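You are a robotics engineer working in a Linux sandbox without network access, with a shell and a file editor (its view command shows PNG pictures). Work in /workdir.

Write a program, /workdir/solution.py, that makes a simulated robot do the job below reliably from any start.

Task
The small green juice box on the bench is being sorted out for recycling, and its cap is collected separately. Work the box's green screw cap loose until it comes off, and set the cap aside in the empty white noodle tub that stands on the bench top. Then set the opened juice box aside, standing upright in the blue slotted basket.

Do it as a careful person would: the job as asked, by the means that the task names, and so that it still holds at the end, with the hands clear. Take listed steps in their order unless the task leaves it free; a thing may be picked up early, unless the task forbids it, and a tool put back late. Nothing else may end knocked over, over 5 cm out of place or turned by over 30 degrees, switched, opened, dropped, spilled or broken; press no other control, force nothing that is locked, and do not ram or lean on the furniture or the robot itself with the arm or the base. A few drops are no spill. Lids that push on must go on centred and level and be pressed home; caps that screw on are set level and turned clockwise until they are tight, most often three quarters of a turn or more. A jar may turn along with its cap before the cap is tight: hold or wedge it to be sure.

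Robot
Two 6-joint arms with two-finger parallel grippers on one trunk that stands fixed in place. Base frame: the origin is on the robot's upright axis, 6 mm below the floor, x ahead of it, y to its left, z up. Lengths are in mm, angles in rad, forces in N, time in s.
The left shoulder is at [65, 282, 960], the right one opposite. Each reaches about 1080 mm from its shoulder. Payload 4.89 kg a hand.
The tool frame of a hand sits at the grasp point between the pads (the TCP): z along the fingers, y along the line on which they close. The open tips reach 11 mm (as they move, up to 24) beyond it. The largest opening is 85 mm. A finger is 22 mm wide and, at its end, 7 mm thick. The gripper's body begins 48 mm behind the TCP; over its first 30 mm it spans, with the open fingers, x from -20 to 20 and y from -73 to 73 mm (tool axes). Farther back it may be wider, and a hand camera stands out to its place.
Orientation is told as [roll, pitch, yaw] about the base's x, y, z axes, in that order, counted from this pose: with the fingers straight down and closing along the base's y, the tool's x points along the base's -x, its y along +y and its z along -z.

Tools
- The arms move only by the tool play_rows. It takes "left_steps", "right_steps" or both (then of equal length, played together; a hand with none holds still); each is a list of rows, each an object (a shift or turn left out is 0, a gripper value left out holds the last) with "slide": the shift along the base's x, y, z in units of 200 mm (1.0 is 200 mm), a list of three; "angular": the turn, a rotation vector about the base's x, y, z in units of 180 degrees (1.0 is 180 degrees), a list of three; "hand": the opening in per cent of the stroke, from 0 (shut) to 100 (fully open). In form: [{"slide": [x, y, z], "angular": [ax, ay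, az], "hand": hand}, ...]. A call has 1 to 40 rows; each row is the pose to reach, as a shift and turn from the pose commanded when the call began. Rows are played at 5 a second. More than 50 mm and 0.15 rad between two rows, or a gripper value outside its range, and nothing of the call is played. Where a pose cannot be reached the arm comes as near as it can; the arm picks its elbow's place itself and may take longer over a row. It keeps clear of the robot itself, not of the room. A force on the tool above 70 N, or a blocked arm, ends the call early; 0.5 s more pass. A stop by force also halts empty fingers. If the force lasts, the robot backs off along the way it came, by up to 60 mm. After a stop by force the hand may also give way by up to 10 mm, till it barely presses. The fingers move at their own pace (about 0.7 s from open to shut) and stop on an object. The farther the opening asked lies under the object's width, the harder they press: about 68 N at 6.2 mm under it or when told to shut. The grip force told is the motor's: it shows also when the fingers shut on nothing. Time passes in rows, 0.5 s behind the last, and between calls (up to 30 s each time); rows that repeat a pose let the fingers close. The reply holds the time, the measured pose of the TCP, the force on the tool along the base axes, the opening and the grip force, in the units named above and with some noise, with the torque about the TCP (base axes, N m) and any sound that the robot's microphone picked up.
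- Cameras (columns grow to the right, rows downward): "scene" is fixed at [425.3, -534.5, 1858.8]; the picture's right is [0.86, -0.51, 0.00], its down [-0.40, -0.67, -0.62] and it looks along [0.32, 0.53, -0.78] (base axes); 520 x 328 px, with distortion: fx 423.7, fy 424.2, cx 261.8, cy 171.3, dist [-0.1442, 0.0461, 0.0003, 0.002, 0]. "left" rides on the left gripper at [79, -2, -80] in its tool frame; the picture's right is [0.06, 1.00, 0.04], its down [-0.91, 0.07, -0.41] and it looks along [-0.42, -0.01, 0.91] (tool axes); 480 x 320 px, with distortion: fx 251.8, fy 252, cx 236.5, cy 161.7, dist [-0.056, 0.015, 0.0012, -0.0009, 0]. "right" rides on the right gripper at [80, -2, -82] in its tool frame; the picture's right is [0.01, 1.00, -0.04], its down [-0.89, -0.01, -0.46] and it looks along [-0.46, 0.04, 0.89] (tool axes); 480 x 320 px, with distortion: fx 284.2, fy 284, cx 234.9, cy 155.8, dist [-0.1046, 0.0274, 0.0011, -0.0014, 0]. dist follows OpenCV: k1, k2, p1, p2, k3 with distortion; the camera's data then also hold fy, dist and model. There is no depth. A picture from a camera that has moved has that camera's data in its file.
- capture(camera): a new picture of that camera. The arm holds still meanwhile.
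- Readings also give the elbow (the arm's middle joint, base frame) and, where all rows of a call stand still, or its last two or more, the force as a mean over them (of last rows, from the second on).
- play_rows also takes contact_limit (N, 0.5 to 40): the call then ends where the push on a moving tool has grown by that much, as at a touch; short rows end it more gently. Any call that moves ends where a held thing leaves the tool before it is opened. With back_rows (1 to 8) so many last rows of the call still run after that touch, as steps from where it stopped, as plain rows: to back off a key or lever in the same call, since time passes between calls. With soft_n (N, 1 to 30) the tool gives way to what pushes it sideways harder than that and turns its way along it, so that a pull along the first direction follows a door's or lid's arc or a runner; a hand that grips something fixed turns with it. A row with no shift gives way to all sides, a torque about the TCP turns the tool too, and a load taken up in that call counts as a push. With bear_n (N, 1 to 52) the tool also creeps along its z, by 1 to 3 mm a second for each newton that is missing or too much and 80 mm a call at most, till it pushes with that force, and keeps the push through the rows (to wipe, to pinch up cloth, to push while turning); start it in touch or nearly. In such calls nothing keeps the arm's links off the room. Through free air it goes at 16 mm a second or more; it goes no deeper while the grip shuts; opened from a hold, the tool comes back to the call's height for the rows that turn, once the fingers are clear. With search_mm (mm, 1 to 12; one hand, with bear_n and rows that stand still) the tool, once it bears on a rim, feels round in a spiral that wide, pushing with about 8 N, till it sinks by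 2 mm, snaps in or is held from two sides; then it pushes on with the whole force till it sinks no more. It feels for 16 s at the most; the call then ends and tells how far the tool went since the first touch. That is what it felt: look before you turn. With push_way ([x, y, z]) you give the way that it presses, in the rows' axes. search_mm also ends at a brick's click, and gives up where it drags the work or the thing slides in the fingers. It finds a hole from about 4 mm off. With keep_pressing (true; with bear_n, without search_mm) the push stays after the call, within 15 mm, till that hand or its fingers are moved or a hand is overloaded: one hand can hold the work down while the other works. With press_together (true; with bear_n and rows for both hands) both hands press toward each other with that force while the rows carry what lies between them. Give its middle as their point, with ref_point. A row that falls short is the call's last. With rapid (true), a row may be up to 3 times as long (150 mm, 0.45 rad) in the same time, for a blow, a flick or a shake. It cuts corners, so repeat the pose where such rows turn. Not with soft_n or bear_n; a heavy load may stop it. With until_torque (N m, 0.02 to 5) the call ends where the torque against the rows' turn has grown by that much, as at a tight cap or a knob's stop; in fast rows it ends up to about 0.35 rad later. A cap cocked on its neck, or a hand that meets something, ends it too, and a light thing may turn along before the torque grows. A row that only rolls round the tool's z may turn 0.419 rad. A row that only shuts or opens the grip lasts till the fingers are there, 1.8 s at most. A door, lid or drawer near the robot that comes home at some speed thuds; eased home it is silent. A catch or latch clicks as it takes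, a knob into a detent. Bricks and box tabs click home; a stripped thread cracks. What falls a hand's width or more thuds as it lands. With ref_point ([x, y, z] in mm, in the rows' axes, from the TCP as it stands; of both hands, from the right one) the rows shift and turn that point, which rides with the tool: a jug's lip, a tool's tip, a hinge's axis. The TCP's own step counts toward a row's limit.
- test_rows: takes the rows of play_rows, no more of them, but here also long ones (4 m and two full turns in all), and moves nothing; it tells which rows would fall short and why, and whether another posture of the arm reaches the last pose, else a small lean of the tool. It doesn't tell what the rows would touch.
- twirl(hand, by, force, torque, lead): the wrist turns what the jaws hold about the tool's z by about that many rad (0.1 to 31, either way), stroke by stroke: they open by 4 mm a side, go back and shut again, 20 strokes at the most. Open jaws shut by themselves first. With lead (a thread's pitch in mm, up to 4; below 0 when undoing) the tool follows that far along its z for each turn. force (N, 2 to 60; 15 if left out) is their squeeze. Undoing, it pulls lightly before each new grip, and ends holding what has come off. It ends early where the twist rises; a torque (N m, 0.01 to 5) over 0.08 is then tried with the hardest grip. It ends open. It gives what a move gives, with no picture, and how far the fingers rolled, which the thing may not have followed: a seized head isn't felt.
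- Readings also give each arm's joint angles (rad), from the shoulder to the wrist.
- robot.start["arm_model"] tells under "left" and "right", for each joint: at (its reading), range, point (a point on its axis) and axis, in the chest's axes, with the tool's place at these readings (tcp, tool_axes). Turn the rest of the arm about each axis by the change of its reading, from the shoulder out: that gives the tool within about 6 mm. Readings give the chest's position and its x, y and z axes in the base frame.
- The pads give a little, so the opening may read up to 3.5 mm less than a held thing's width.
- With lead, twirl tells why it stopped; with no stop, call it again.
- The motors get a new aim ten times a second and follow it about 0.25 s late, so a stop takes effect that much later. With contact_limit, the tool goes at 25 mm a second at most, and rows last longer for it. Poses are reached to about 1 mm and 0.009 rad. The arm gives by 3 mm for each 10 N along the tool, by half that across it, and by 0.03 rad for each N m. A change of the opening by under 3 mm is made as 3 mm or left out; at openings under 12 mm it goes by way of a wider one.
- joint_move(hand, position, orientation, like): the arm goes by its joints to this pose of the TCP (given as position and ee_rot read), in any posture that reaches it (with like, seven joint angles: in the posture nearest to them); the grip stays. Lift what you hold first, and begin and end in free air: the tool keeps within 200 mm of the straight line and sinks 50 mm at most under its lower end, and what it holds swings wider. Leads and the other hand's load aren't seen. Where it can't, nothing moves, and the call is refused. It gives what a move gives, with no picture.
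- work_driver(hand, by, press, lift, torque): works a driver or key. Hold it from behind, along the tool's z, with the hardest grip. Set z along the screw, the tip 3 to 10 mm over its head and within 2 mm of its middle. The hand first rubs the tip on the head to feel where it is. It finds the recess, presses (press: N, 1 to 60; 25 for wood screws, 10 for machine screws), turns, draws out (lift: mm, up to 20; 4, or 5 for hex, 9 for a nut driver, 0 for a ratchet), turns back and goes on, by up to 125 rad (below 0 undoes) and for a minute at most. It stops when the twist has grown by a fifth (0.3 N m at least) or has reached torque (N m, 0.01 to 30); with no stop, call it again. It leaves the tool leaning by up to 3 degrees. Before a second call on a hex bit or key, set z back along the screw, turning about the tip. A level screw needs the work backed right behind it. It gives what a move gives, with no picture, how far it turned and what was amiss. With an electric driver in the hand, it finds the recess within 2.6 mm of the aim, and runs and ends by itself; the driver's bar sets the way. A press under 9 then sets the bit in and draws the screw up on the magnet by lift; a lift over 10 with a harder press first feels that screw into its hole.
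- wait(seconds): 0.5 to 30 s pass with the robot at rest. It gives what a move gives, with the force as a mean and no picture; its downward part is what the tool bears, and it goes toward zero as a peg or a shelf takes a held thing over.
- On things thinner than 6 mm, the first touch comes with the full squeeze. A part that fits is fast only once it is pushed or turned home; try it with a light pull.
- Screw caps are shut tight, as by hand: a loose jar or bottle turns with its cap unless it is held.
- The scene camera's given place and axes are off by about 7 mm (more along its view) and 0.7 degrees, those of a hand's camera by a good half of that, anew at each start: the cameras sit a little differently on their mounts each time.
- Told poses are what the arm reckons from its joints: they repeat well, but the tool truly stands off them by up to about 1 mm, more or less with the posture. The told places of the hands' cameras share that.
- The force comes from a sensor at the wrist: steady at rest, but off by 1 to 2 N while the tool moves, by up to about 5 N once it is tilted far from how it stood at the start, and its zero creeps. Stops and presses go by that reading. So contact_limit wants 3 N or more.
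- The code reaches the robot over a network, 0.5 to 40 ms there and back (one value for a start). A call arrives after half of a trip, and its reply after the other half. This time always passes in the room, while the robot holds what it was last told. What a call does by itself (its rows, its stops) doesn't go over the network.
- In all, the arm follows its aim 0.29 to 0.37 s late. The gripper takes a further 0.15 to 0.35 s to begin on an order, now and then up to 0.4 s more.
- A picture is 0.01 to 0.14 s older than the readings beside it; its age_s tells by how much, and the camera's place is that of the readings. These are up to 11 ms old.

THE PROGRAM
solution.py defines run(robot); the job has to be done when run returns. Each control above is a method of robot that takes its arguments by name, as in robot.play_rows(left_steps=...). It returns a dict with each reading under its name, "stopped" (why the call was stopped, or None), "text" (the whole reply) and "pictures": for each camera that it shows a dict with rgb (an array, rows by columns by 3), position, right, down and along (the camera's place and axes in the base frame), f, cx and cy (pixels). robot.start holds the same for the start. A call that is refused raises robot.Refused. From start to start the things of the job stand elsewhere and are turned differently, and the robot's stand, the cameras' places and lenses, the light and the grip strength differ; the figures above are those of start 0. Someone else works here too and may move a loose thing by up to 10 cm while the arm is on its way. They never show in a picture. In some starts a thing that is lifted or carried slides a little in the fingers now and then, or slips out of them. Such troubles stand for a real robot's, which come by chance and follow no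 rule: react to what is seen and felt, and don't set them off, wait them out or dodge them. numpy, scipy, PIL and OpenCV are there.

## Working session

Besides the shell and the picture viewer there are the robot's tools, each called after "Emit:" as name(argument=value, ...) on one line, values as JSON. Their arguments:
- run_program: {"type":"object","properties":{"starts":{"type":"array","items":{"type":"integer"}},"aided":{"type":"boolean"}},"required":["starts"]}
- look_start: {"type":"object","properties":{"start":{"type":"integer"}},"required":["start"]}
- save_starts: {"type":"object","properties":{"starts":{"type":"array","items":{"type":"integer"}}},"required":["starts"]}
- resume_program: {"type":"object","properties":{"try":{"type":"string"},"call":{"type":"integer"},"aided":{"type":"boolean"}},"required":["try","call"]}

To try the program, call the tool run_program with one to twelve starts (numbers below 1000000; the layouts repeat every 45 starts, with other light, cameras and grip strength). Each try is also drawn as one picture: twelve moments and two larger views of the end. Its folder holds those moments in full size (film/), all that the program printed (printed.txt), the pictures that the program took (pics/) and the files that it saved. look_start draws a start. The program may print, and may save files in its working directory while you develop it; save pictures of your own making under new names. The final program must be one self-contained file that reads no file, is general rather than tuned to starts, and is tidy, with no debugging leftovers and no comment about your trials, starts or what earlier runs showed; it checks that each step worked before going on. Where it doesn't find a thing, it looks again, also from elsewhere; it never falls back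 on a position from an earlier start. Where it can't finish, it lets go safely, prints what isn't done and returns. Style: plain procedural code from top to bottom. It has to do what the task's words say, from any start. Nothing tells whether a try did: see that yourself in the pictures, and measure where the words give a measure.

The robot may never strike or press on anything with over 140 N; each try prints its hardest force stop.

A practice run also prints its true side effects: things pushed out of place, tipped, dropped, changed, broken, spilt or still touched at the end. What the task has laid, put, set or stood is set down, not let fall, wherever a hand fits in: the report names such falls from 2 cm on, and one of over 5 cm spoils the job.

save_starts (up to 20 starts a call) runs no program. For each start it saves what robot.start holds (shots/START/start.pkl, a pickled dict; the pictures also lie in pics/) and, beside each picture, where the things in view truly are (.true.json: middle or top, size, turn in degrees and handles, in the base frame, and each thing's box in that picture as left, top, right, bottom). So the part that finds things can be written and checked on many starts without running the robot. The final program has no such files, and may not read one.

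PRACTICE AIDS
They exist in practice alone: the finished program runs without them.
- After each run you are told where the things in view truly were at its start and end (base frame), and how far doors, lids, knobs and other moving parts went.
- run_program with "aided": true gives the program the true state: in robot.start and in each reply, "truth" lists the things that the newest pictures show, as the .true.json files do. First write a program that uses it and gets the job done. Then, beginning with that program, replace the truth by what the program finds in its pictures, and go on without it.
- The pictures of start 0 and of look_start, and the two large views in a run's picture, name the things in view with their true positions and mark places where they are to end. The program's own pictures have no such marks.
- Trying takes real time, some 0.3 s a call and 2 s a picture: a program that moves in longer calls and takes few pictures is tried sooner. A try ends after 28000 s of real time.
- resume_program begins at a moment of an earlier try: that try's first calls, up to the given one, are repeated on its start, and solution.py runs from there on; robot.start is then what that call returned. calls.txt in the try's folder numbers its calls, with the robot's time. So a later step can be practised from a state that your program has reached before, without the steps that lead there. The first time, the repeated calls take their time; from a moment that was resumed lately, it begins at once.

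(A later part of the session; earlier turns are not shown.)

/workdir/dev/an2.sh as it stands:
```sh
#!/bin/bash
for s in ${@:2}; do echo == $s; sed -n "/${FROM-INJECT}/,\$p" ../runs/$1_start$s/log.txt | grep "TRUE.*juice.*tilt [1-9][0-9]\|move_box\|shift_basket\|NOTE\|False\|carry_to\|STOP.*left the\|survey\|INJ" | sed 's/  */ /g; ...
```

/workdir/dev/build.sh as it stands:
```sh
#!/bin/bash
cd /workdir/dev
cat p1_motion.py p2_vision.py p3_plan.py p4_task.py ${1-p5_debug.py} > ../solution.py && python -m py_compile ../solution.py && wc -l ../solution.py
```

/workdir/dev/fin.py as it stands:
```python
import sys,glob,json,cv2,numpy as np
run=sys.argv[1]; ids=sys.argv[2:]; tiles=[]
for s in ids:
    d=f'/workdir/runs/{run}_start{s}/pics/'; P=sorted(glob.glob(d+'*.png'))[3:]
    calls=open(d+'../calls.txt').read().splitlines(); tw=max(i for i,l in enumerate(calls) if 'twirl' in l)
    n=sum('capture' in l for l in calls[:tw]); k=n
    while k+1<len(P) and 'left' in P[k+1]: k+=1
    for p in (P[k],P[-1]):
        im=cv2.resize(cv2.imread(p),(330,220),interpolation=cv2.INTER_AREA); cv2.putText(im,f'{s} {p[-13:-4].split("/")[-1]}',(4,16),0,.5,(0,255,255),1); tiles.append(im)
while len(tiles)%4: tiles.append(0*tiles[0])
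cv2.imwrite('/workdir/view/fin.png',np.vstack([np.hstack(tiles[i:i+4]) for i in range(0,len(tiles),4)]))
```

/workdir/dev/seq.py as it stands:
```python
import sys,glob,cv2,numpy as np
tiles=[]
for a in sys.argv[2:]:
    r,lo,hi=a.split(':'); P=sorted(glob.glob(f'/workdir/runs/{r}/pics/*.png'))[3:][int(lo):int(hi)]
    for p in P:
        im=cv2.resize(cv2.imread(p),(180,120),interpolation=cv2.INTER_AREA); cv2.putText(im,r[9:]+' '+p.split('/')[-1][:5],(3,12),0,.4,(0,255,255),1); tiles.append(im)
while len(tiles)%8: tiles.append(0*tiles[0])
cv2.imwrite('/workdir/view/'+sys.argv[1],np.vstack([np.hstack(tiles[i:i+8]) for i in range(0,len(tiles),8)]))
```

Emit:
run_program(starts=[575,576,577,578,579,580,581,582,583,584,564,567], aided=true)

```text
start 575: the program ran to its end; ended at 214 s after 135 calls; force stops 0; side effects: none; picture: runs/039_start575/film.png
truly, at the start (base frame, mm): juice box middle [783.0, -13.0, 817.0], turned -119.0 degrees; noodle tub middle [827.0, 238.0, 801.0], turned 95.0 degrees; lid middle [783.0, -13.0, 874.0], turned -119.0 degrees; waste basket middle [924.0, -103.0, 863.0], turned -10.0 degrees
truly, at the end (base frame, mm): noodle tub middle [827.0, 238.0, 801.0], turned 95.0 degrees

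start 576: the program ran to its end; ended at 283 s after 198 calls; force stops 0; side effects: none; picture: runs/039_start576/film.png
truly, at the start (base frame, mm): juice box middle [896.0, 77.0, 816.0], turned 1.0 degrees; noodle tub middle [808.0, 491.0, 800.0], turned 158.0 degrees; blue waste basket top [948.0, -75.0, 761.0], turned 2.0 degrees; lid middle [896.0, 77.0, 873.0], turned 1.0 degrees; waste basket middle [948.0, -75.0, 862.0], turned 2.0 degrees
truly, at the end (base frame, mm): juice box middle [970.0, -75.0, 820.0], turned -1.0 degrees; noodle tub middle [808.0, 491.0, 800.0], turned 158.0 degrees; blue waste basket top [948.0, -75.0, 761.0], turned 2.0 degrees; lid middle [809.0, 492.0, 766.0], turned 31.0 degrees

start 577: the program ran to its end; ended at 289 s after 198 calls; force stops 0; side effects: none; picture: runs/039_start577/film.png
truly, at the start (base frame, mm): juice box middle [929.0, -22.0, 828.0], turned 120.0 degrees; noodle tub middle [863.0, 357.0, 812.0], turned 92.0 degrees; blue waste basket top [909.0, -166.0, 773.0], turned 12.0 degrees; lid middle [929.0, -22.0, 885.0], turned 120.0 degrees; waste basket middle [909.0, -166.0, 874.0], turned 12.0 degrees
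truly, at the end (base frame, mm): juice box middle [930.0, -172.0, 832.0], turned 162.0 degrees; noodle tub middle [863.0, 357.0, 812.0], turned 92.0 degrees

start 578: the program ran to its end; ended at 218 s after 139 calls; force stops 0; side effects: none; picture: runs/039_start578/film.png
truly, at the start (base frame, mm): juice box middle [952.0, 272.0, 824.0], turned -20.0 degrees; noodle tub middle [722.0, 542.0, 808.0], turned -104.0 degrees; blue waste basket top [908.0, -22.0, 769.0], turned 7.0 degrees; waste basket middle [908.0, -22.0, 870.0], turned 7.0 degrees; lid middle [952.0, 272.0, 881.0], turned -20.0 degrees; green basket's bag middle [983.0, 592.0, 903.0]
truly, at the end (base frame, mm): juice box middle [931.0, -22.0, 828.0], turned -87.0 degrees; noodle tub middle [722.0, 543.0, 808.0], turned -104.0 degrees; blue waste basket top [908.0, -22.0, 769.0], turned 7.0 degrees; lid middle [724.0, 541.0, 774.0], turned -46.0 degrees

start 579: the program ran to its end; ended at 188 s after 116 calls; force stops 0; side effects: none; picture: runs/039_start579/film.png
truly, at the start (base frame, mm): juice box middle [784.0, 51.0, 827.0], turned -79.0 degrees; noodle tub middle [725.0, 309.0, 810.0], turned -39.0 degrees; blue waste basket top [859.0, -117.0, 771.0], turned -20.0 degrees; lid middle [784.0, 51.0, 884.0], turned -79.0 degrees; waste basket middle [859.0, -117.0, 873.0], turned -20.0 degrees
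truly, at the end (base frame, mm): noodle tub middle [725.0, 309.0, 810.0], turned -39.0 degrees; lid middle [725.0, 310.0, 777.0], turned -60.0 degrees

start 580: the program ran to its end; ended at 185 s after 116 calls; force stops 0; side effects: none; picture: runs/039_start580/film.png
truly, at the start (base frame, mm): juice box middle [753.0, 112.0, 829.0], turned 15.0 degrees; noodle tub middle [800.0, 328.0, 812.0], turned 120.0 degrees; blue waste basket top [843.0, -136.0, 773.0], turned -8.0 degrees; lid middle [753.0, 112.0, 886.0], turned 15.0 degrees; waste basket middle [843.0, -136.0, 875.0], turned -8.0 degrees
truly, at the end (base frame, mm): juice box middle [865.0, -143.0, 833.0], turned -15.0 degrees; noodle tub middle [800.0, 328.0, 812.0], turned 120.0 degrees; lid middle [801.0, 328.0, 779.0], turned 28.0 degrees

start 581: the program ran to its end; ended at 181 s after 113 calls; force stops 0; side effects: none; picture: runs/039_start581/film.png
truly, at the start (base frame, mm): juice box middle [692.0, 129.0, 824.0], turned -14.0 degrees; noodle tub middle [732.0, 514.0, 808.0], turned -74.0 degrees; waste basket middle [863.0, -69.0, 870.0], turned 8.0 degrees; lid middle [692.0, 129.0, 881.0], turned -14.0 degrees
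truly, at the end (base frame, mm): juice box middle [885.0, -74.0, 828.0], turned -12.0 degrees; noodle tub middle [734.0, 515.0, 808.0], turned -73.0 degrees; lid middle [735.0, 516.0, 775.0], turned 13.0 degrees

start 582: the program ran to its end; ended at 186 s after 114 calls; force stops 0; side effects: none; picture: runs/039_start582/film.png
truly, at the start (base frame, mm): juice box middle [734.0, -48.0, 814.0], turned 175.0 degrees; noodle tub middle [770.0, 157.0, 797.0], turned -155.0 degrees; blue waste basket top [896.0, -129.0, 758.0], turned -8.0 degrees; lid middle [734.0, -48.0, 871.0], turned 175.0 degrees; waste basket middle [896.0, -129.0, 860.0], turned -8.0 degrees
truly, at the end (base frame, mm): juice box middle [918.0, -135.0, 818.0], turned 165.0 degrees; noodle tub middle [770.0, 156.0, 797.0], turned -155.0 degrees; blue waste basket top [896.0, -129.0, 758.0], turned -8.0 degrees

start 583: the program ran to its end; ended at 210 s after 138 calls; force stops 0; side effects: none; picture: runs/039_start583/film.png
truly, at the start (base frame, mm): juice box middle [807.0, 3.0, 815.0], turned -106.0 degrees; noodle tub middle [774.0, 416.0, 798.0], turned -42.0 degrees; blue waste basket top [950.0, -42.0, 759.0], turned -4.0 degrees; lid middle [807.0, 3.0, 872.0], turned -106.0 degrees
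truly, at the end (base frame, mm): juice box middle [972.0, -42.0, 819.0], turned -88.0 degrees; noodle tub middle [774.0, 416.0, 798.0], turned -42.0 degrees; blue waste basket top [950.0, -42.0, 759.0], turned -4.0 degrees; lid middle [774.0, 415.0, 765.0], turned -66.0 degrees

start 584: the program ran to its end; ended at 505 s after 311 calls; force stops 0; side effects: none; picture: runs/039_start584/film.png
truly, at the start (base frame, mm): juice box middle [775.0, 87.0, 811.0], turned 52.0 degrees; noodle tub middle [831.0, 426.0, 795.0], turned -57.0 degrees; blue waste basket top [848.0, -123.0, 756.0], turned -14.0 degrees; waste basket middle [848.0, -123.0, 857.0], turned -14.0 degrees; lid middle [775.0, 87.0, 868.0], turned 52.0 degrees
truly, at the end (base frame, mm): juice box middle [848.0, -122.0, 815.0], turned 165.0 degrees; noodle tub middle [831.0, 426.0, 795.0], turned -57.0 degrees; lid middle [832.0, 433.0, 761.0], turned 47.0 degrees

start 564: the program ran to its end; ended at 208 s after 135 calls; force stops 0; side effects: none; picture: runs/039_start564/film.png
truly, at the start (base frame, mm): juice box middle [815.0, 294.0, 823.0], turned 0.0 degrees; noodle tub middle [828.0, 420.0, 806.0], turned -123.0 degrees; blue waste basket top [930.0, -109.0, 767.0], turned 7.0 degrees; lid middle [815.0, 294.0, 880.0], turned 0.0 degrees; waste basket middle [930.0, -109.0, 869.0], turned 7.0 degrees
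truly, at the end (base frame, mm): juice box middle [949.0, -100.0, 827.0], turned -65.0 degrees; noodle tub middle [829.0, 420.0, 806.0], turned -123.0 degrees; lid middle [831.0, 420.0, 773.0], turned -40.0 degrees

start 567: the program ran to its end; ended at 207 s after 134 calls; force stops 0; side effects: none; picture: runs/039_start567/film.png
truly, at the start (base frame, mm): juice box middle [820.0, 70.0, 819.0], turned 75.0 degrees; noodle tub middle [815.0, 210.0, 803.0], turned 108.0 degrees; blue waste basket top [910.0, -134.0, 764.0], turned 4.0 degrees; waste basket middle [910.0, -134.0, 865.0], turned 4.0 degrees; lid middle [820.0, 70.0, 876.0], turned 75.0 degrees
truly, at the end (base frame, mm): juice box middle [930.0, -126.0, 823.0], turned 23.0 degrees; noodle tub middle [816.0, 210.0, 803.0], turned 108.0 degrees
```

```bash
cd /workdir/dev && for s in 575 576 577 578 579 580 581 582 583 584 564 567; do echo "== $s $(cat ../runs/039_start$s/printed.txt) $(grep -h ' sag ' ../runs/039_start$s/log.txt | sed 's/.*-> //' | tr '\n' ' ') | $(grep 'TRUE.*juice' ../runs/039_start$s/log.txt | tail -1 | sed 's/.*box//') | $(grep 'TRUE.* lid' ../runs/039_start$s/log.txt | tail -1 | sed 's/.*lid//' | cut -c1-24)"; done; N=40 FROM=open_box ./an2.sh 039 576 577 584 | cut -c1-170
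```

```text
== 575  0 0 5.2  |  [924.0, -105.0, 821.0] z[762.0, 880.0] yaw -156.0 tilt 0 |  [827.0, 239.0, 768.0] z
== 576  26.6 32.0 3.2 3.4 3.5  |  [970.0, -75.0, 820.0] z[761.0, 879.0] yaw -1.0 tilt 0 |  [809.0, 492.0, 766.0] z
== 577  14.0 32.2 28.6 1.0 1.0 0.9  |  [930.0, -172.0, 832.0] z[773.0, 891.0] yaw 162.0 tilt 0 |  [863.0, 355.0, 778.0] z
== 578  3.7 3.7 3.6  |  [931.0, -22.0, 828.0] z[769.0, 887.0] yaw -87.0 tilt 0 |  [724.0, 541.0, 774.0] z
== 579  1.0 1.1 0.8  |  [881.0, -123.0, 831.0] z[772.0, 890.0] yaw -103.0 tilt 0 |  [725.0, 310.0, 777.0] z
== 580  1.3 1.3 1.4  |  [865.0, -143.0, 833.0] z[774.0, 892.0] yaw -15.0 tilt 0 |  [801.0, 328.0, 779.0] z
== 581  2.8 2.7 2.6  |  [885.0, -74.0, 828.0] z[769.0, 887.0] yaw -12.0 tilt 0 |  [735.0, 516.0, 775.0] z
== 582  2.5 2.7 7.2  |  [918.0, -135.0, 818.0] z[759.0, 877.0] yaw 165.0 tilt 0 |  [771.0, 156.0, 764.0] z
== 583  4.1 4.1 4.0  |  [972.0, -42.0, 819.0] z[760.0, 878.0] yaw -88.0 tilt 0 |  [774.0, 415.0, 765.0] z
== 584  28.0 2.2 2.0 3.2 3.0 3.0  |  [848.0, -122.0, 815.0] z[756.0, 874.0] yaw 165.0 tilt 0 |  [832.0, 433.0, 761.0] z
== 564  2.4 2.4 2.6  |  [949.0, -100.0, 827.0] z[768.0, 886.0] yaw -65.0 tilt 0 |  [831.0, 420.0, 773.0] z
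== 567  5.2 5.4 5.1  |  [930.0, -126.0, 823.0] z[764.0, 882.0] yaw 23.0 tilt 0 |  [815.0, 209.0, 770.0] z
== 576
 38s #36 move_box left <[894. 77.7 894.1] az-22 ln10 x158> 27.0 60 <[873.8 125. 753.7] az0 ln0 x1> -> None
 182s #117 carry_to_basket 36.7 -> False
 213s #146 carry_to_basket 36.7 -> False
 243s #175 carry_to_basket 36.8 -> True
== 577
 40s #36 move_box left <[925.5 -16.3 906.8] az-47 ln30 x133> 27.0 60 <[821.8 25. 767.8] az0 ln0 x-35> -> None
 184s #116 carry_to_basket 36.5 -> False
 216s #148 carry_to_basket 36.5 -> False
 251s #177 carry_to_basket 36.5 -> True
== 584
 143s #91 carry_to_basket 36.3 -> False
 174s #120 carry_to_basket 36.4 -> False
 178s #125 travel right <[ 739.2 64.9 1085.5] az52 ln22 x52> -> False | at [ 739.3 64.8 1080.3] gap 29.2 sq 0.1 F [-1.5, -0.4, -0.5]
 STOP #127  in row 10 (right hand): the held thing left the tool
 NOTE #127 heard thud
 TRUE v27 juice box [824.0, 48.0, 770.0] z[751.0, 790.0] yaw 102.0 tilt 90
 204s #150 move_box left <[823.3 47.9 782.1] az-167 ln12 x-167> 47.7 60 <[831.8 50. 766.3] az-180 ln90 x-90> -> None
 TRUE v34 juice box [773.0, 50.0, 770.0] z[751.0, 790.0] yaw -90.0 tilt 90
 268s #180 move_box left <[777. 49.4 782.1] az-1 ln20 x179> 47.8 60 <[723.6 25. 751.1] az0 ln0 x20> -> None
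 268s #180 take left box <[777. 49.4 782.1] az-1 ln20 x179> 47.8 18 60 -> False
 279s #184 still_there box left -> False
 TRUE v36 juice box [749.0, 109.0, 770.0] z[751.0, 790.0] yaw -93.0 tilt 90
 TRUE v37 juice box [736.0, 143.0, 770.0] z[751.0, 790.0] yaw -98.0 tilt 90
 290s #193 move_box left <[739.2 141.9 782.1] az-8 ln30 x172> 47.8 60 <[803.1 125. 751.1] az0 ln0 x0> -> None
 316s #205 travel left <[802.8 140.6 863.1] az-90 ln60 x-89> -> False | at [789.9 140.8 866.4] gap 41.1 sq 0.0 F [1.1, 2.2, 0.0]
 STOP #207  in row 23 (left hand): the held thing left the tool
 TRUE v40 juice box [806.0, 60.0, 770.0] z[751.0, 790.0] yaw -9.0 tilt 90
 340s #224 move_box left <[807.5 61.7 782.1] az0 ln0 x80> 47.0 60 <[885.1 125. 769. ] az180 ln90 x-90> -> None
 TRUE v45 juice box [826.0, 125.0, 770.0] z[751.0, 790.0] yaw -90.0 tilt 90
 397s #252 move_box left <[831. 124.5 782.1] az0 ln20 x-180> 47.8 60 <[723.6 25. 751.1] az0 ln0 x20> -> None
 462s #288 carry_to_basket 36.6 -> True
```

```bash
cd /workdir/dev && ./build.sh "" && cp ../solution.py final_v2.py && cd .. && grep -n -i -E "truth|pickle|open\(|debug|trial|print\(" solution.py; awk 'length>120' solution.py; ls runs | sed 's/.*start//' | sort -n | tail -1
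```

```text
1555 ../solution.py
1532:        print("Stopped:", error)
1555:        print("Not done:", ", ".join(undone))
584
```

Emit:
run_program(starts=[9001,9005,9009,9013,9016,9020,9024,9028,9031,9036,9041,9044], aided=false)

```text
start 9001: the program ran to its end; ended at 180 s after 115 calls; force stops 0; side effects: none; picture: runs/040_start9001/film.png
truly, at the start (base frame, mm): juice box middle [771.0, 48.0, 822.0], turned 123.0 degrees; noodle tub middle [782.0, 409.0, 806.0], turned -36.0 degrees; blue waste basket top [912.0, -129.0, 767.0], turned -1.0 degrees; lid middle [771.0, 48.0, 879.0], turned 123.0 degrees; waste basket middle [912.0, -129.0, 869.0], turned -1.0 degrees
truly, at the end (base frame, mm): juice box middle [933.0, -137.0, 826.0], turned 165.0 degrees; noodle tub middle [782.0, 409.0, 806.0], turned -36.0 degrees; blue waste basket top [912.0, -129.0, 767.0], turned -1.0 degrees; lid middle [782.0, 409.0, 773.0], turned 145.0 degrees

start 9005: the program ran to its end; ended at 215 s after 134 calls; force stops 0; side effects: none; picture: runs/040_start9005/film.png
truly, at the start (base frame, mm): juice box middle [855.0, 81.0, 812.0], turned 84.0 degrees; noodle tub middle [799.0, 510.0, 796.0], turned -159.0 degrees; blue waste basket top [956.0, -69.0, 757.0], turned 13.0 degrees; lid middle [855.0, 81.0, 869.0], turned 84.0 degrees; paper ball middle [989.0, 171.0, 774.0], turned -79.0 degrees; green basket's bag middle [1095.0, 522.0, 892.0]
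truly, at the end (base frame, mm): juice box middle [975.0, -58.0, 816.0], turned 27.0 degrees; noodle tub middle [799.0, 510.0, 796.0], turned -159.0 degrees; lid middle [799.0, 510.0, 762.0], turned 107.0 degrees

start 9009: the program ran to its end; ended at 206 s after 134 calls; force stops 0; side effects: none; picture: runs/040_start9009/film.png
truly, at the start (base frame, mm): juice box middle [741.0, -65.0, 826.0], turned -30.0 degrees; noodle tub middle [847.0, 370.0, 809.0], turned -76.0 degrees; lid middle [741.0, -65.0, 883.0], turned -30.0 degrees; waste basket middle [868.0, -138.0, 872.0], turned 1.0 degrees
truly, at the end (base frame, mm): juice box middle [890.0, -143.0, 830.0], turned -17.0 degrees; noodle tub middle [847.0, 370.0, 809.0], turned -76.0 degrees; lid middle [849.0, 370.0, 776.0], turned 15.0 degrees

start 9013: the program ran to its end; ended at 304 s after 201 calls; force stops 0; side effects: none; picture: runs/040_start9013/film.png
truly, at the start (base frame, mm): juice box middle [1042.0, -98.0, 814.0], turned -93.0 degrees; noodle tub middle [742.0, 224.0, 798.0], turned 20.0 degrees; waste basket middle [897.0, -122.0, 861.0], turned -3.0 degrees; paper ball middle [936.0, -271.0, 776.0], turned -2.0 degrees
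truly, at the end (base frame, mm): juice box middle [917.0, -116.0, 818.0], turned -153.0 degrees; noodle tub middle [742.0, 224.0, 798.0], turned 20.0 degrees; lid middle [740.0, 223.0, 765.0], turned -134.0 degrees

start 9016: the program ran to its end; ended at 208 s after 137 calls; force stops 0; side effects: none; picture: runs/040_start9016/film.png
truly, at the start (base frame, mm): juice box middle [867.0, 162.0, 823.0], turned 44.0 degrees; noodle tub middle [690.0, 354.0, 807.0], turned 88.0 degrees; blue waste basket top [881.0, 13.0, 768.0], turned 14.0 degrees; lid middle [867.0, 162.0, 880.0], turned 44.0 degrees; waste basket middle [881.0, 13.0, 869.0], turned 14.0 degrees
truly, at the end (base frame, mm): juice box middle [904.0, 12.0, 827.0], turned -8.0 degrees; noodle tub middle [690.0, 354.0, 807.0], turned 88.0 degrees; blue waste basket top [881.0, 13.0, 768.0], turned 14.0 degrees; lid middle [691.0, 355.0, 774.0], turned 29.0 degrees

start 9020: the program ran to its end; ended at 202 s after 132 calls; force stops 0; side effects: none; picture: runs/040_start9020/film.png
truly, at the start (base frame, mm): juice box middle [735.0, 165.0, 816.0], turned -152.0 degrees; noodle tub middle [731.0, 268.0, 800.0], turned 76.0 degrees; lid middle [735.0, 165.0, 873.0], turned -152.0 degrees; waste basket middle [861.0, -6.0, 863.0], turned 0.0 degrees; paper ball middle [986.0, -128.0, 777.0], turned -60.0 degrees
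truly, at the end (base frame, mm): juice box middle [878.0, 5.0, 820.0], turned -148.0 degrees; noodle tub middle [731.0, 268.0, 800.0], turned 76.0 degrees; lid middle [733.0, 270.0, 767.0], turned -92.0 degrees

start 9024: the program ran to its end; ended at 216 s after 137 calls; force stops 0; side effects: none; picture: runs/040_start9024/film.png
truly, at the start (base frame, mm): juice box middle [815.0, 294.0, 823.0], turned 0.0 degrees; noodle tub middle [829.0, 420.0, 806.0], turned -123.0 degrees; blue waste basket top [930.0, -110.0, 767.0], turned 7.0 degrees; lid middle [815.0, 294.0, 880.0], turned 0.0 degrees; waste basket middle [930.0, -110.0, 869.0], turned 7.0 degrees
truly, at the end (base frame, mm): juice box middle [949.0, -101.0, 827.0], turned -66.0 degrees; noodle tub middle [829.0, 420.0, 806.0], turned -123.0 degrees; lid middle [829.0, 419.0, 773.0], turned -42.0 degrees

start 9028: the program ran to its end; ended at 190 s after 115 calls; force stops 0; side effects: none; picture: runs/040_start9028/film.png
truly, at the start (base frame, mm): juice box middle [857.0, 106.0, 814.0], turned -28.0 degrees; noodle tub middle [758.0, 296.0, 798.0], turned -80.0 degrees; lid middle [857.0, 106.0, 871.0], turned -28.0 degrees; waste basket middle [905.0, -171.0, 861.0], turned -10.0 degrees; green basket's bag middle [1075.0, 447.0, 894.0]; green basket's bag drawstring middle [1082.0, 451.0, 897.0]; waste basket middle [1075.0, 445.0, 861.0], turned -2.0 degrees; orange peel middle [1075.0, 446.0, 835.0], turned 68.0 degrees
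truly, at the end (base frame, mm): juice box middle [926.0, -163.0, 818.0], turned -68.0 degrees; noodle tub middle [757.0, 296.0, 798.0], turned -80.0 degrees; lid middle [756.0, 295.0, 765.0], turned -22.0 degrees

start 9031: the program ran to its end; ended at 326 s after 215 calls; force stops 0; side effects: none; picture: runs/040_start9031/film.png
truly, at the start (base frame, mm): juice box middle [747.0, 130.0, 824.0], turned -58.0 degrees; noodle tub middle [788.0, 298.0, 808.0], turned 170.0 degrees; lid middle [747.0, 130.0, 881.0], turned -58.0 degrees; waste basket middle [985.0, 35.0, 870.0], turned 0.0 degrees; paper ball middle [965.0, 301.0, 787.0], turned -22.0 degrees
truly, at the end (base frame, mm): juice box middle [1007.0, 48.0, 828.0], turned -59.0 degrees; noodle tub middle [788.0, 298.0, 808.0], turned 170.0 degrees; lid middle [788.0, 299.0, 774.0], turned 2.0 degrees

start 9036: the program ran to its end; ended at 209 s after 138 calls; force stops 0; side effects: none; picture: runs/040_start9036/film.png
truly, at the start (base frame, mm): juice box middle [896.0, 77.0, 816.0], turned 1.0 degrees; noodle tub middle [808.0, 491.0, 800.0], turned 158.0 degrees; blue waste basket top [948.0, -75.0, 761.0], turned 2.0 degrees
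truly, at the end (base frame, mm): juice box middle [964.0, -76.0, 820.0], turned -1.0 degrees; noodle tub middle [808.0, 491.0, 800.0], turned 158.0 degrees; blue waste basket top [948.0, -75.0, 761.0], turned 2.0 degrees; lid middle [808.0, 491.0, 766.0], turned 31.0 degrees

start 9041: the program ran to its end; ended at 493 s after 325 calls; force stops 0; side effects: none; picture: runs/040_start9041/film.png
truly, at the start (base frame, mm): juice box middle [692.0, 129.0, 824.0], turned -14.0 degrees; noodle tub middle [733.0, 514.0, 808.0], turned -74.0 degrees; lid middle [692.0, 129.0, 881.0], turned -14.0 degrees; waste basket middle [863.0, -70.0, 870.0], turned 8.0 degrees; green basket's bag middle [1041.0, 510.0, 904.0]; green basket's bag drawstring middle [1048.0, 515.0, 906.0]; waste basket middle [1042.0, 509.0, 870.0], turned -3.0 degrees; outer folded bag strip middle [1031.0, 289.0, 777.0], its own corners [[928.0, 355.0, 765.0], [921.0, 235.0, 765.0], [1028.0, 229.0, 766.0], [1035.0, 349.0, 766.0]], 37% lying open
truly, at the end (base frame, mm): juice box middle [884.0, -75.0, 828.0], turned -101.0 degrees; noodle tub middle [733.0, 514.0, 808.0], turned -74.0 degrees

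start 9044: the program ran to its end; ended at 178 s after 112 calls; force stops 0; side effects: none; picture: runs/040_start9044/film.png
truly, at the start (base frame, mm): juice box middle [775.0, 87.0, 811.0], turned 52.0 degrees; noodle tub middle [831.0, 426.0, 795.0], turned -57.0 degrees; blue waste basket top [848.0, -123.0, 756.0], turned -14.0 degrees; lid middle [775.0, 87.0, 868.0], turned 52.0 degrees; waste basket middle [848.0, -123.0, 857.0], turned -14.0 degrees; paper ball middle [930.0, 123.0, 773.0], turned -94.0 degrees; green basket's bag middle [1023.0, 487.0, 891.0]; green basket's bag drawstring middle [1030.0, 491.0, 893.0]; outer folded bag strip middle [1015.0, 265.0, 764.0], its own corners [[911.0, 330.0, 752.0], [906.0, 210.0, 752.0], [1013.0, 205.0, 753.0], [1018.0, 325.0, 753.0]], 37% lying open; waste basket middle [1023.0, 485.0, 857.0], turned -2.0 degrees; orange peel middle [1022.0, 485.0, 832.0], turned 68.0 degrees; bin bag roll middle [1035.0, 264.0, 771.0], turned -92.0 degrees; inner folded bag strip middle [1035.0, 264.0, 768.0], its own corners [[1019.0, 325.0, 752.0], [1014.0, 205.0, 753.0], [1035.0, 204.0, 753.0], [1040.0, 324.0, 753.0]], 15% lying open
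truly, at the end (base frame, mm): juice box middle [868.0, -113.0, 815.0], turned 27.0 degrees; noodle tub middle [831.0, 426.0, 795.0], turned -57.0 degrees; lid middle [834.0, 435.0, 761.0], turned 40.0 degrees
```

```bash
cd /workdir/dev && S="9001 9005 9009 9013 9016 9020 9024 9028 9031 9036 9041 9044"; for s in $S; do echo -n "$s:[$(cat ../runs/040_start$s/printed.txt)]$(ls ../runs/040_start$s/pics/*.png | wc -l) "; done; python fin.py 040 $S; python seq.py seq41.png 040_start9041:10:80; python seq.py seq43.png 040_start9013:8:50 040_start9031:8:50; cmp ../solution.py ../runs/040_start9044/solution.py && echo same
```

```text
9001:[]27 9005:[]30 9009:[]30 9013:[]40 9016:[]30 9020:[]30 9024:[]30 9028:[]27 9031:[]40 9036:[]30 9041:[]59 9044:[]27 same
```

View /workdir/view/fin.png

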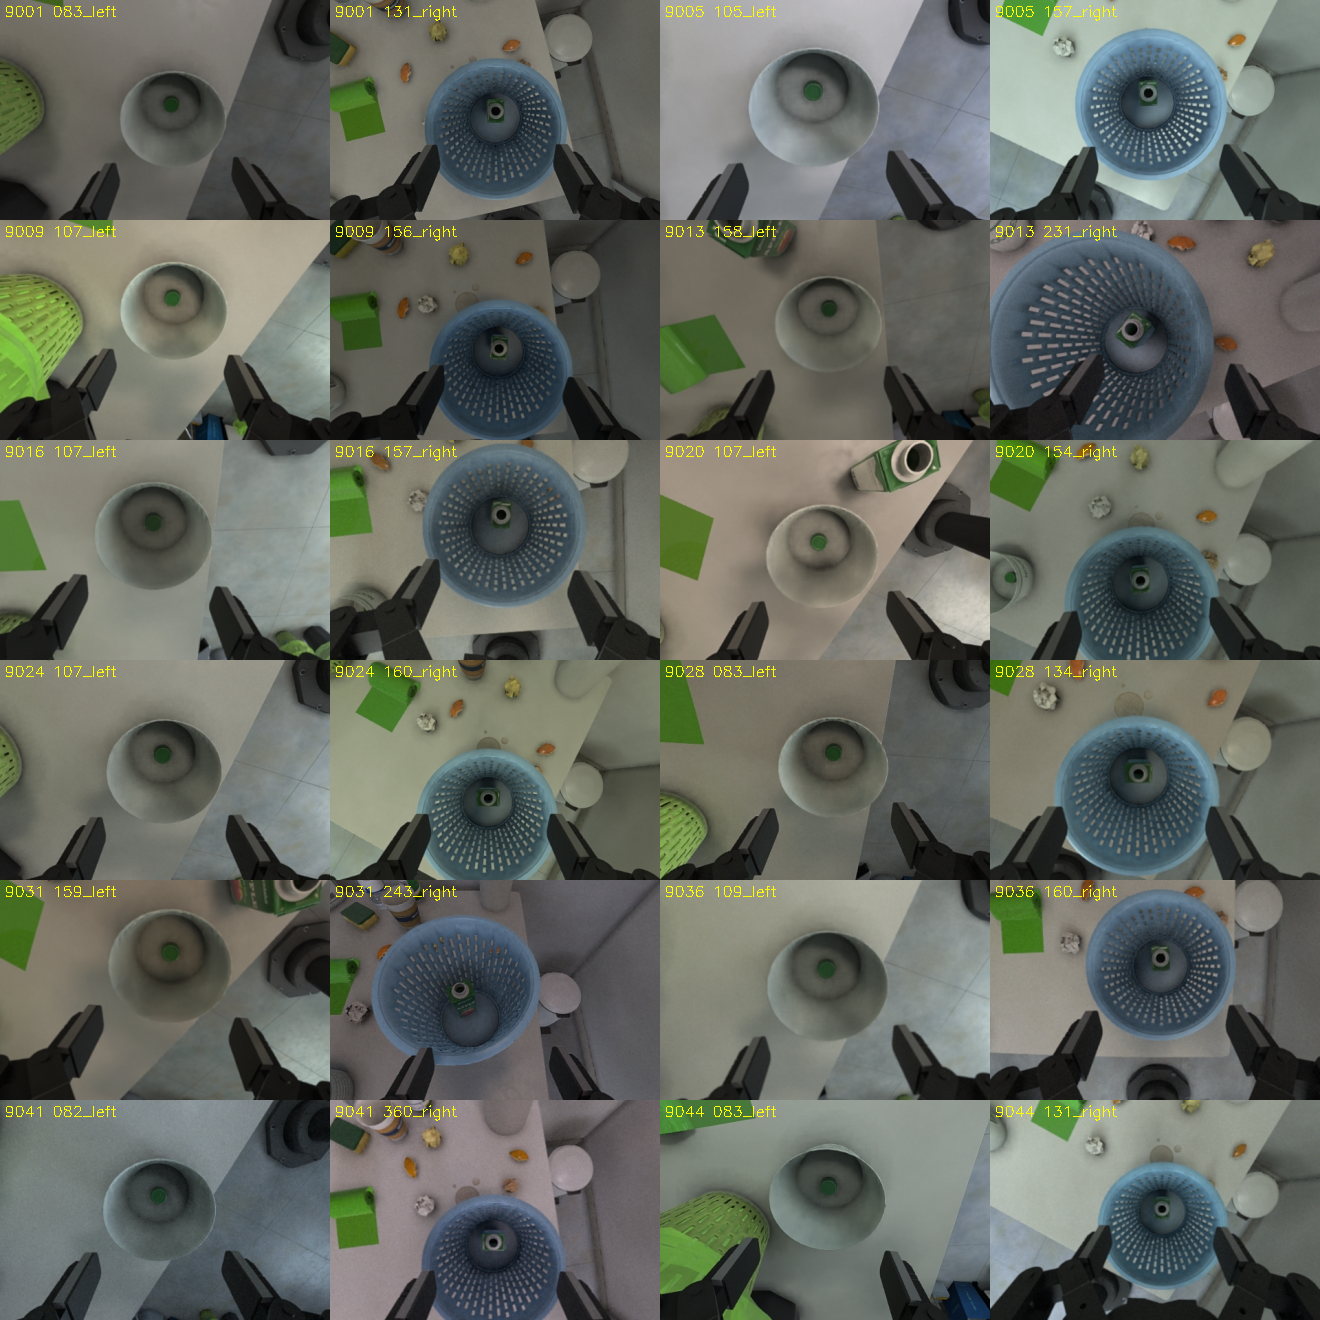

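View /workdir/view/seq41.png

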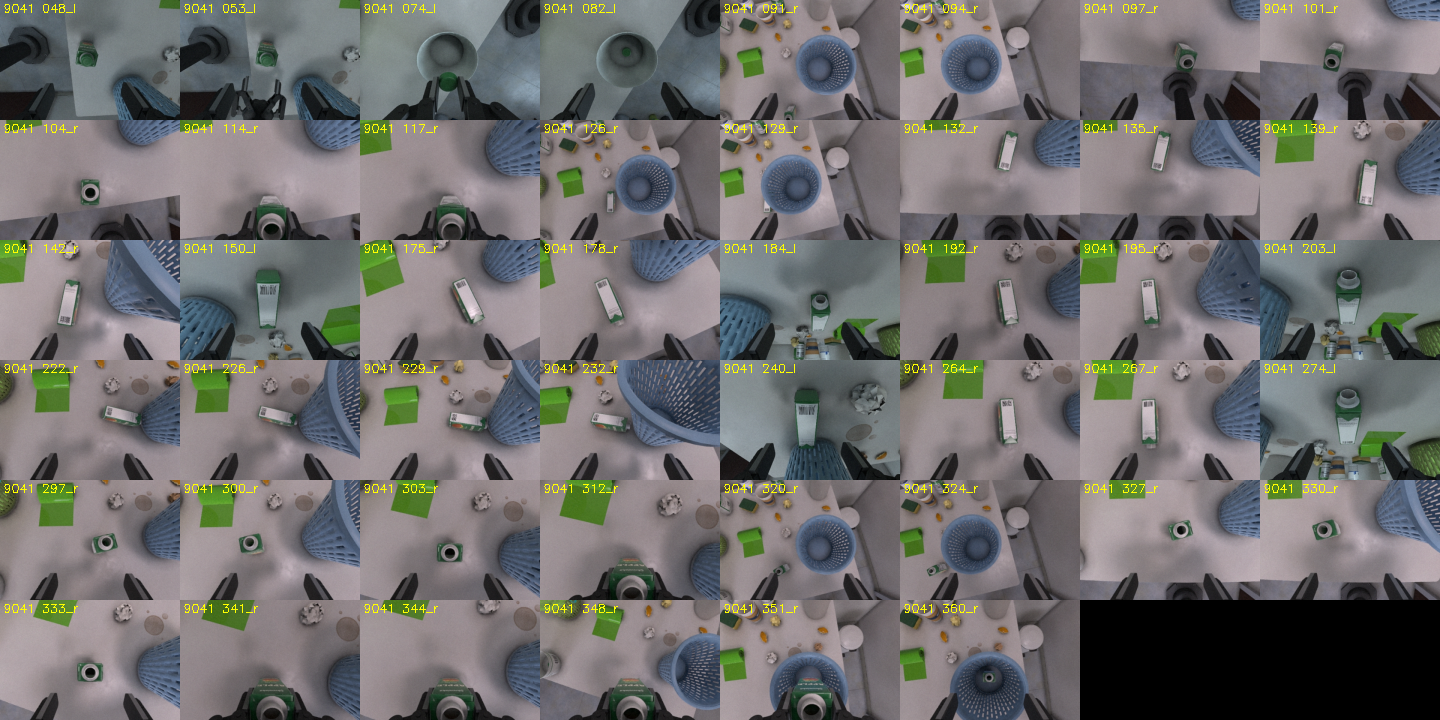

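View /workdir/view/seq43.png

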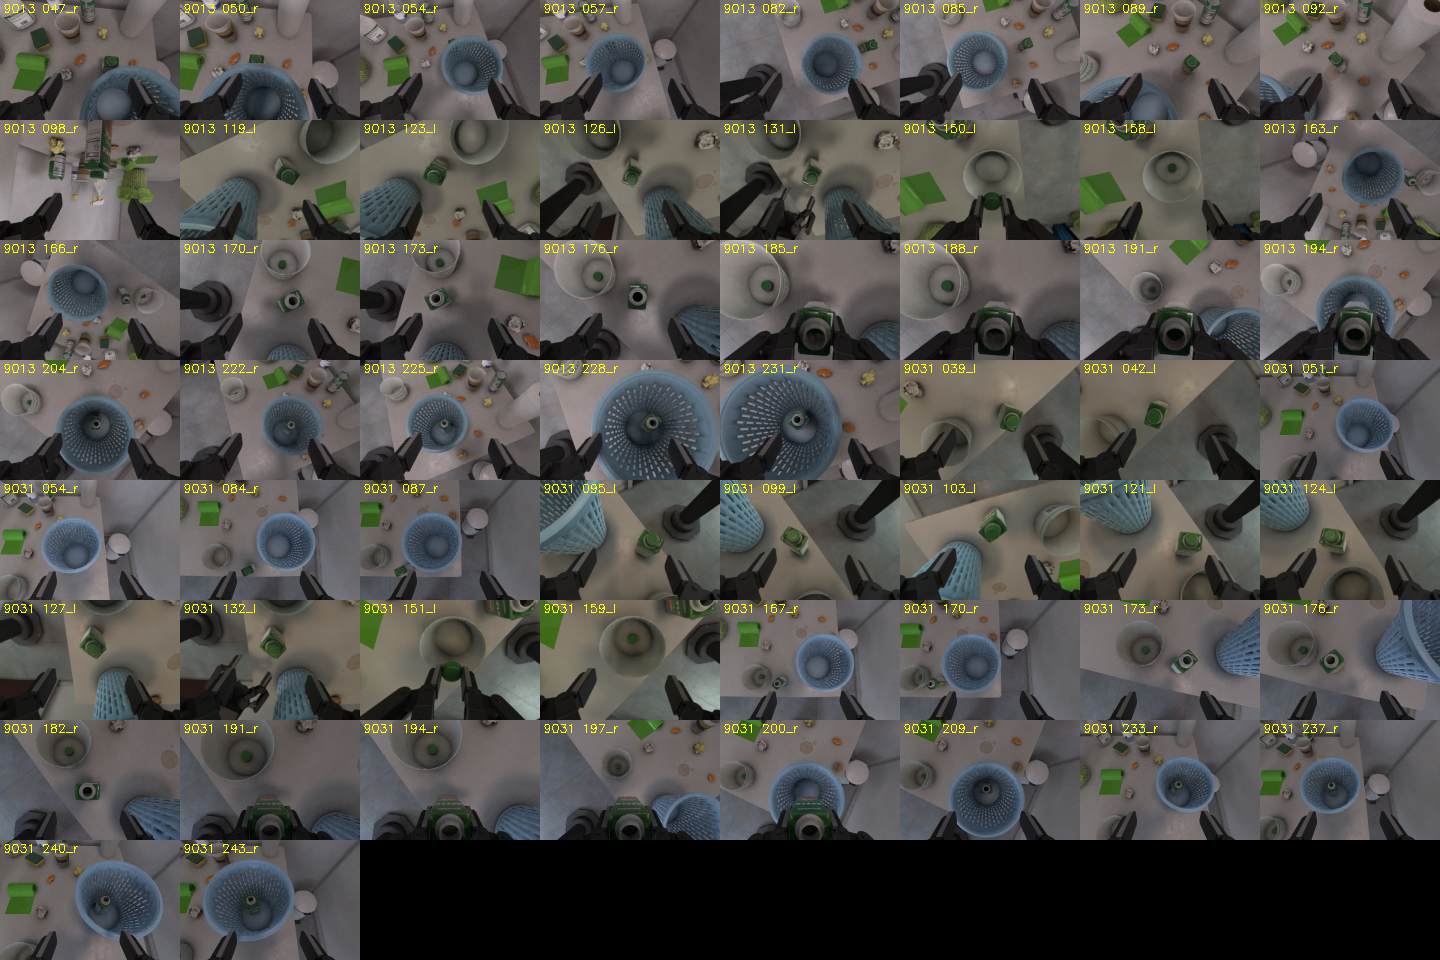

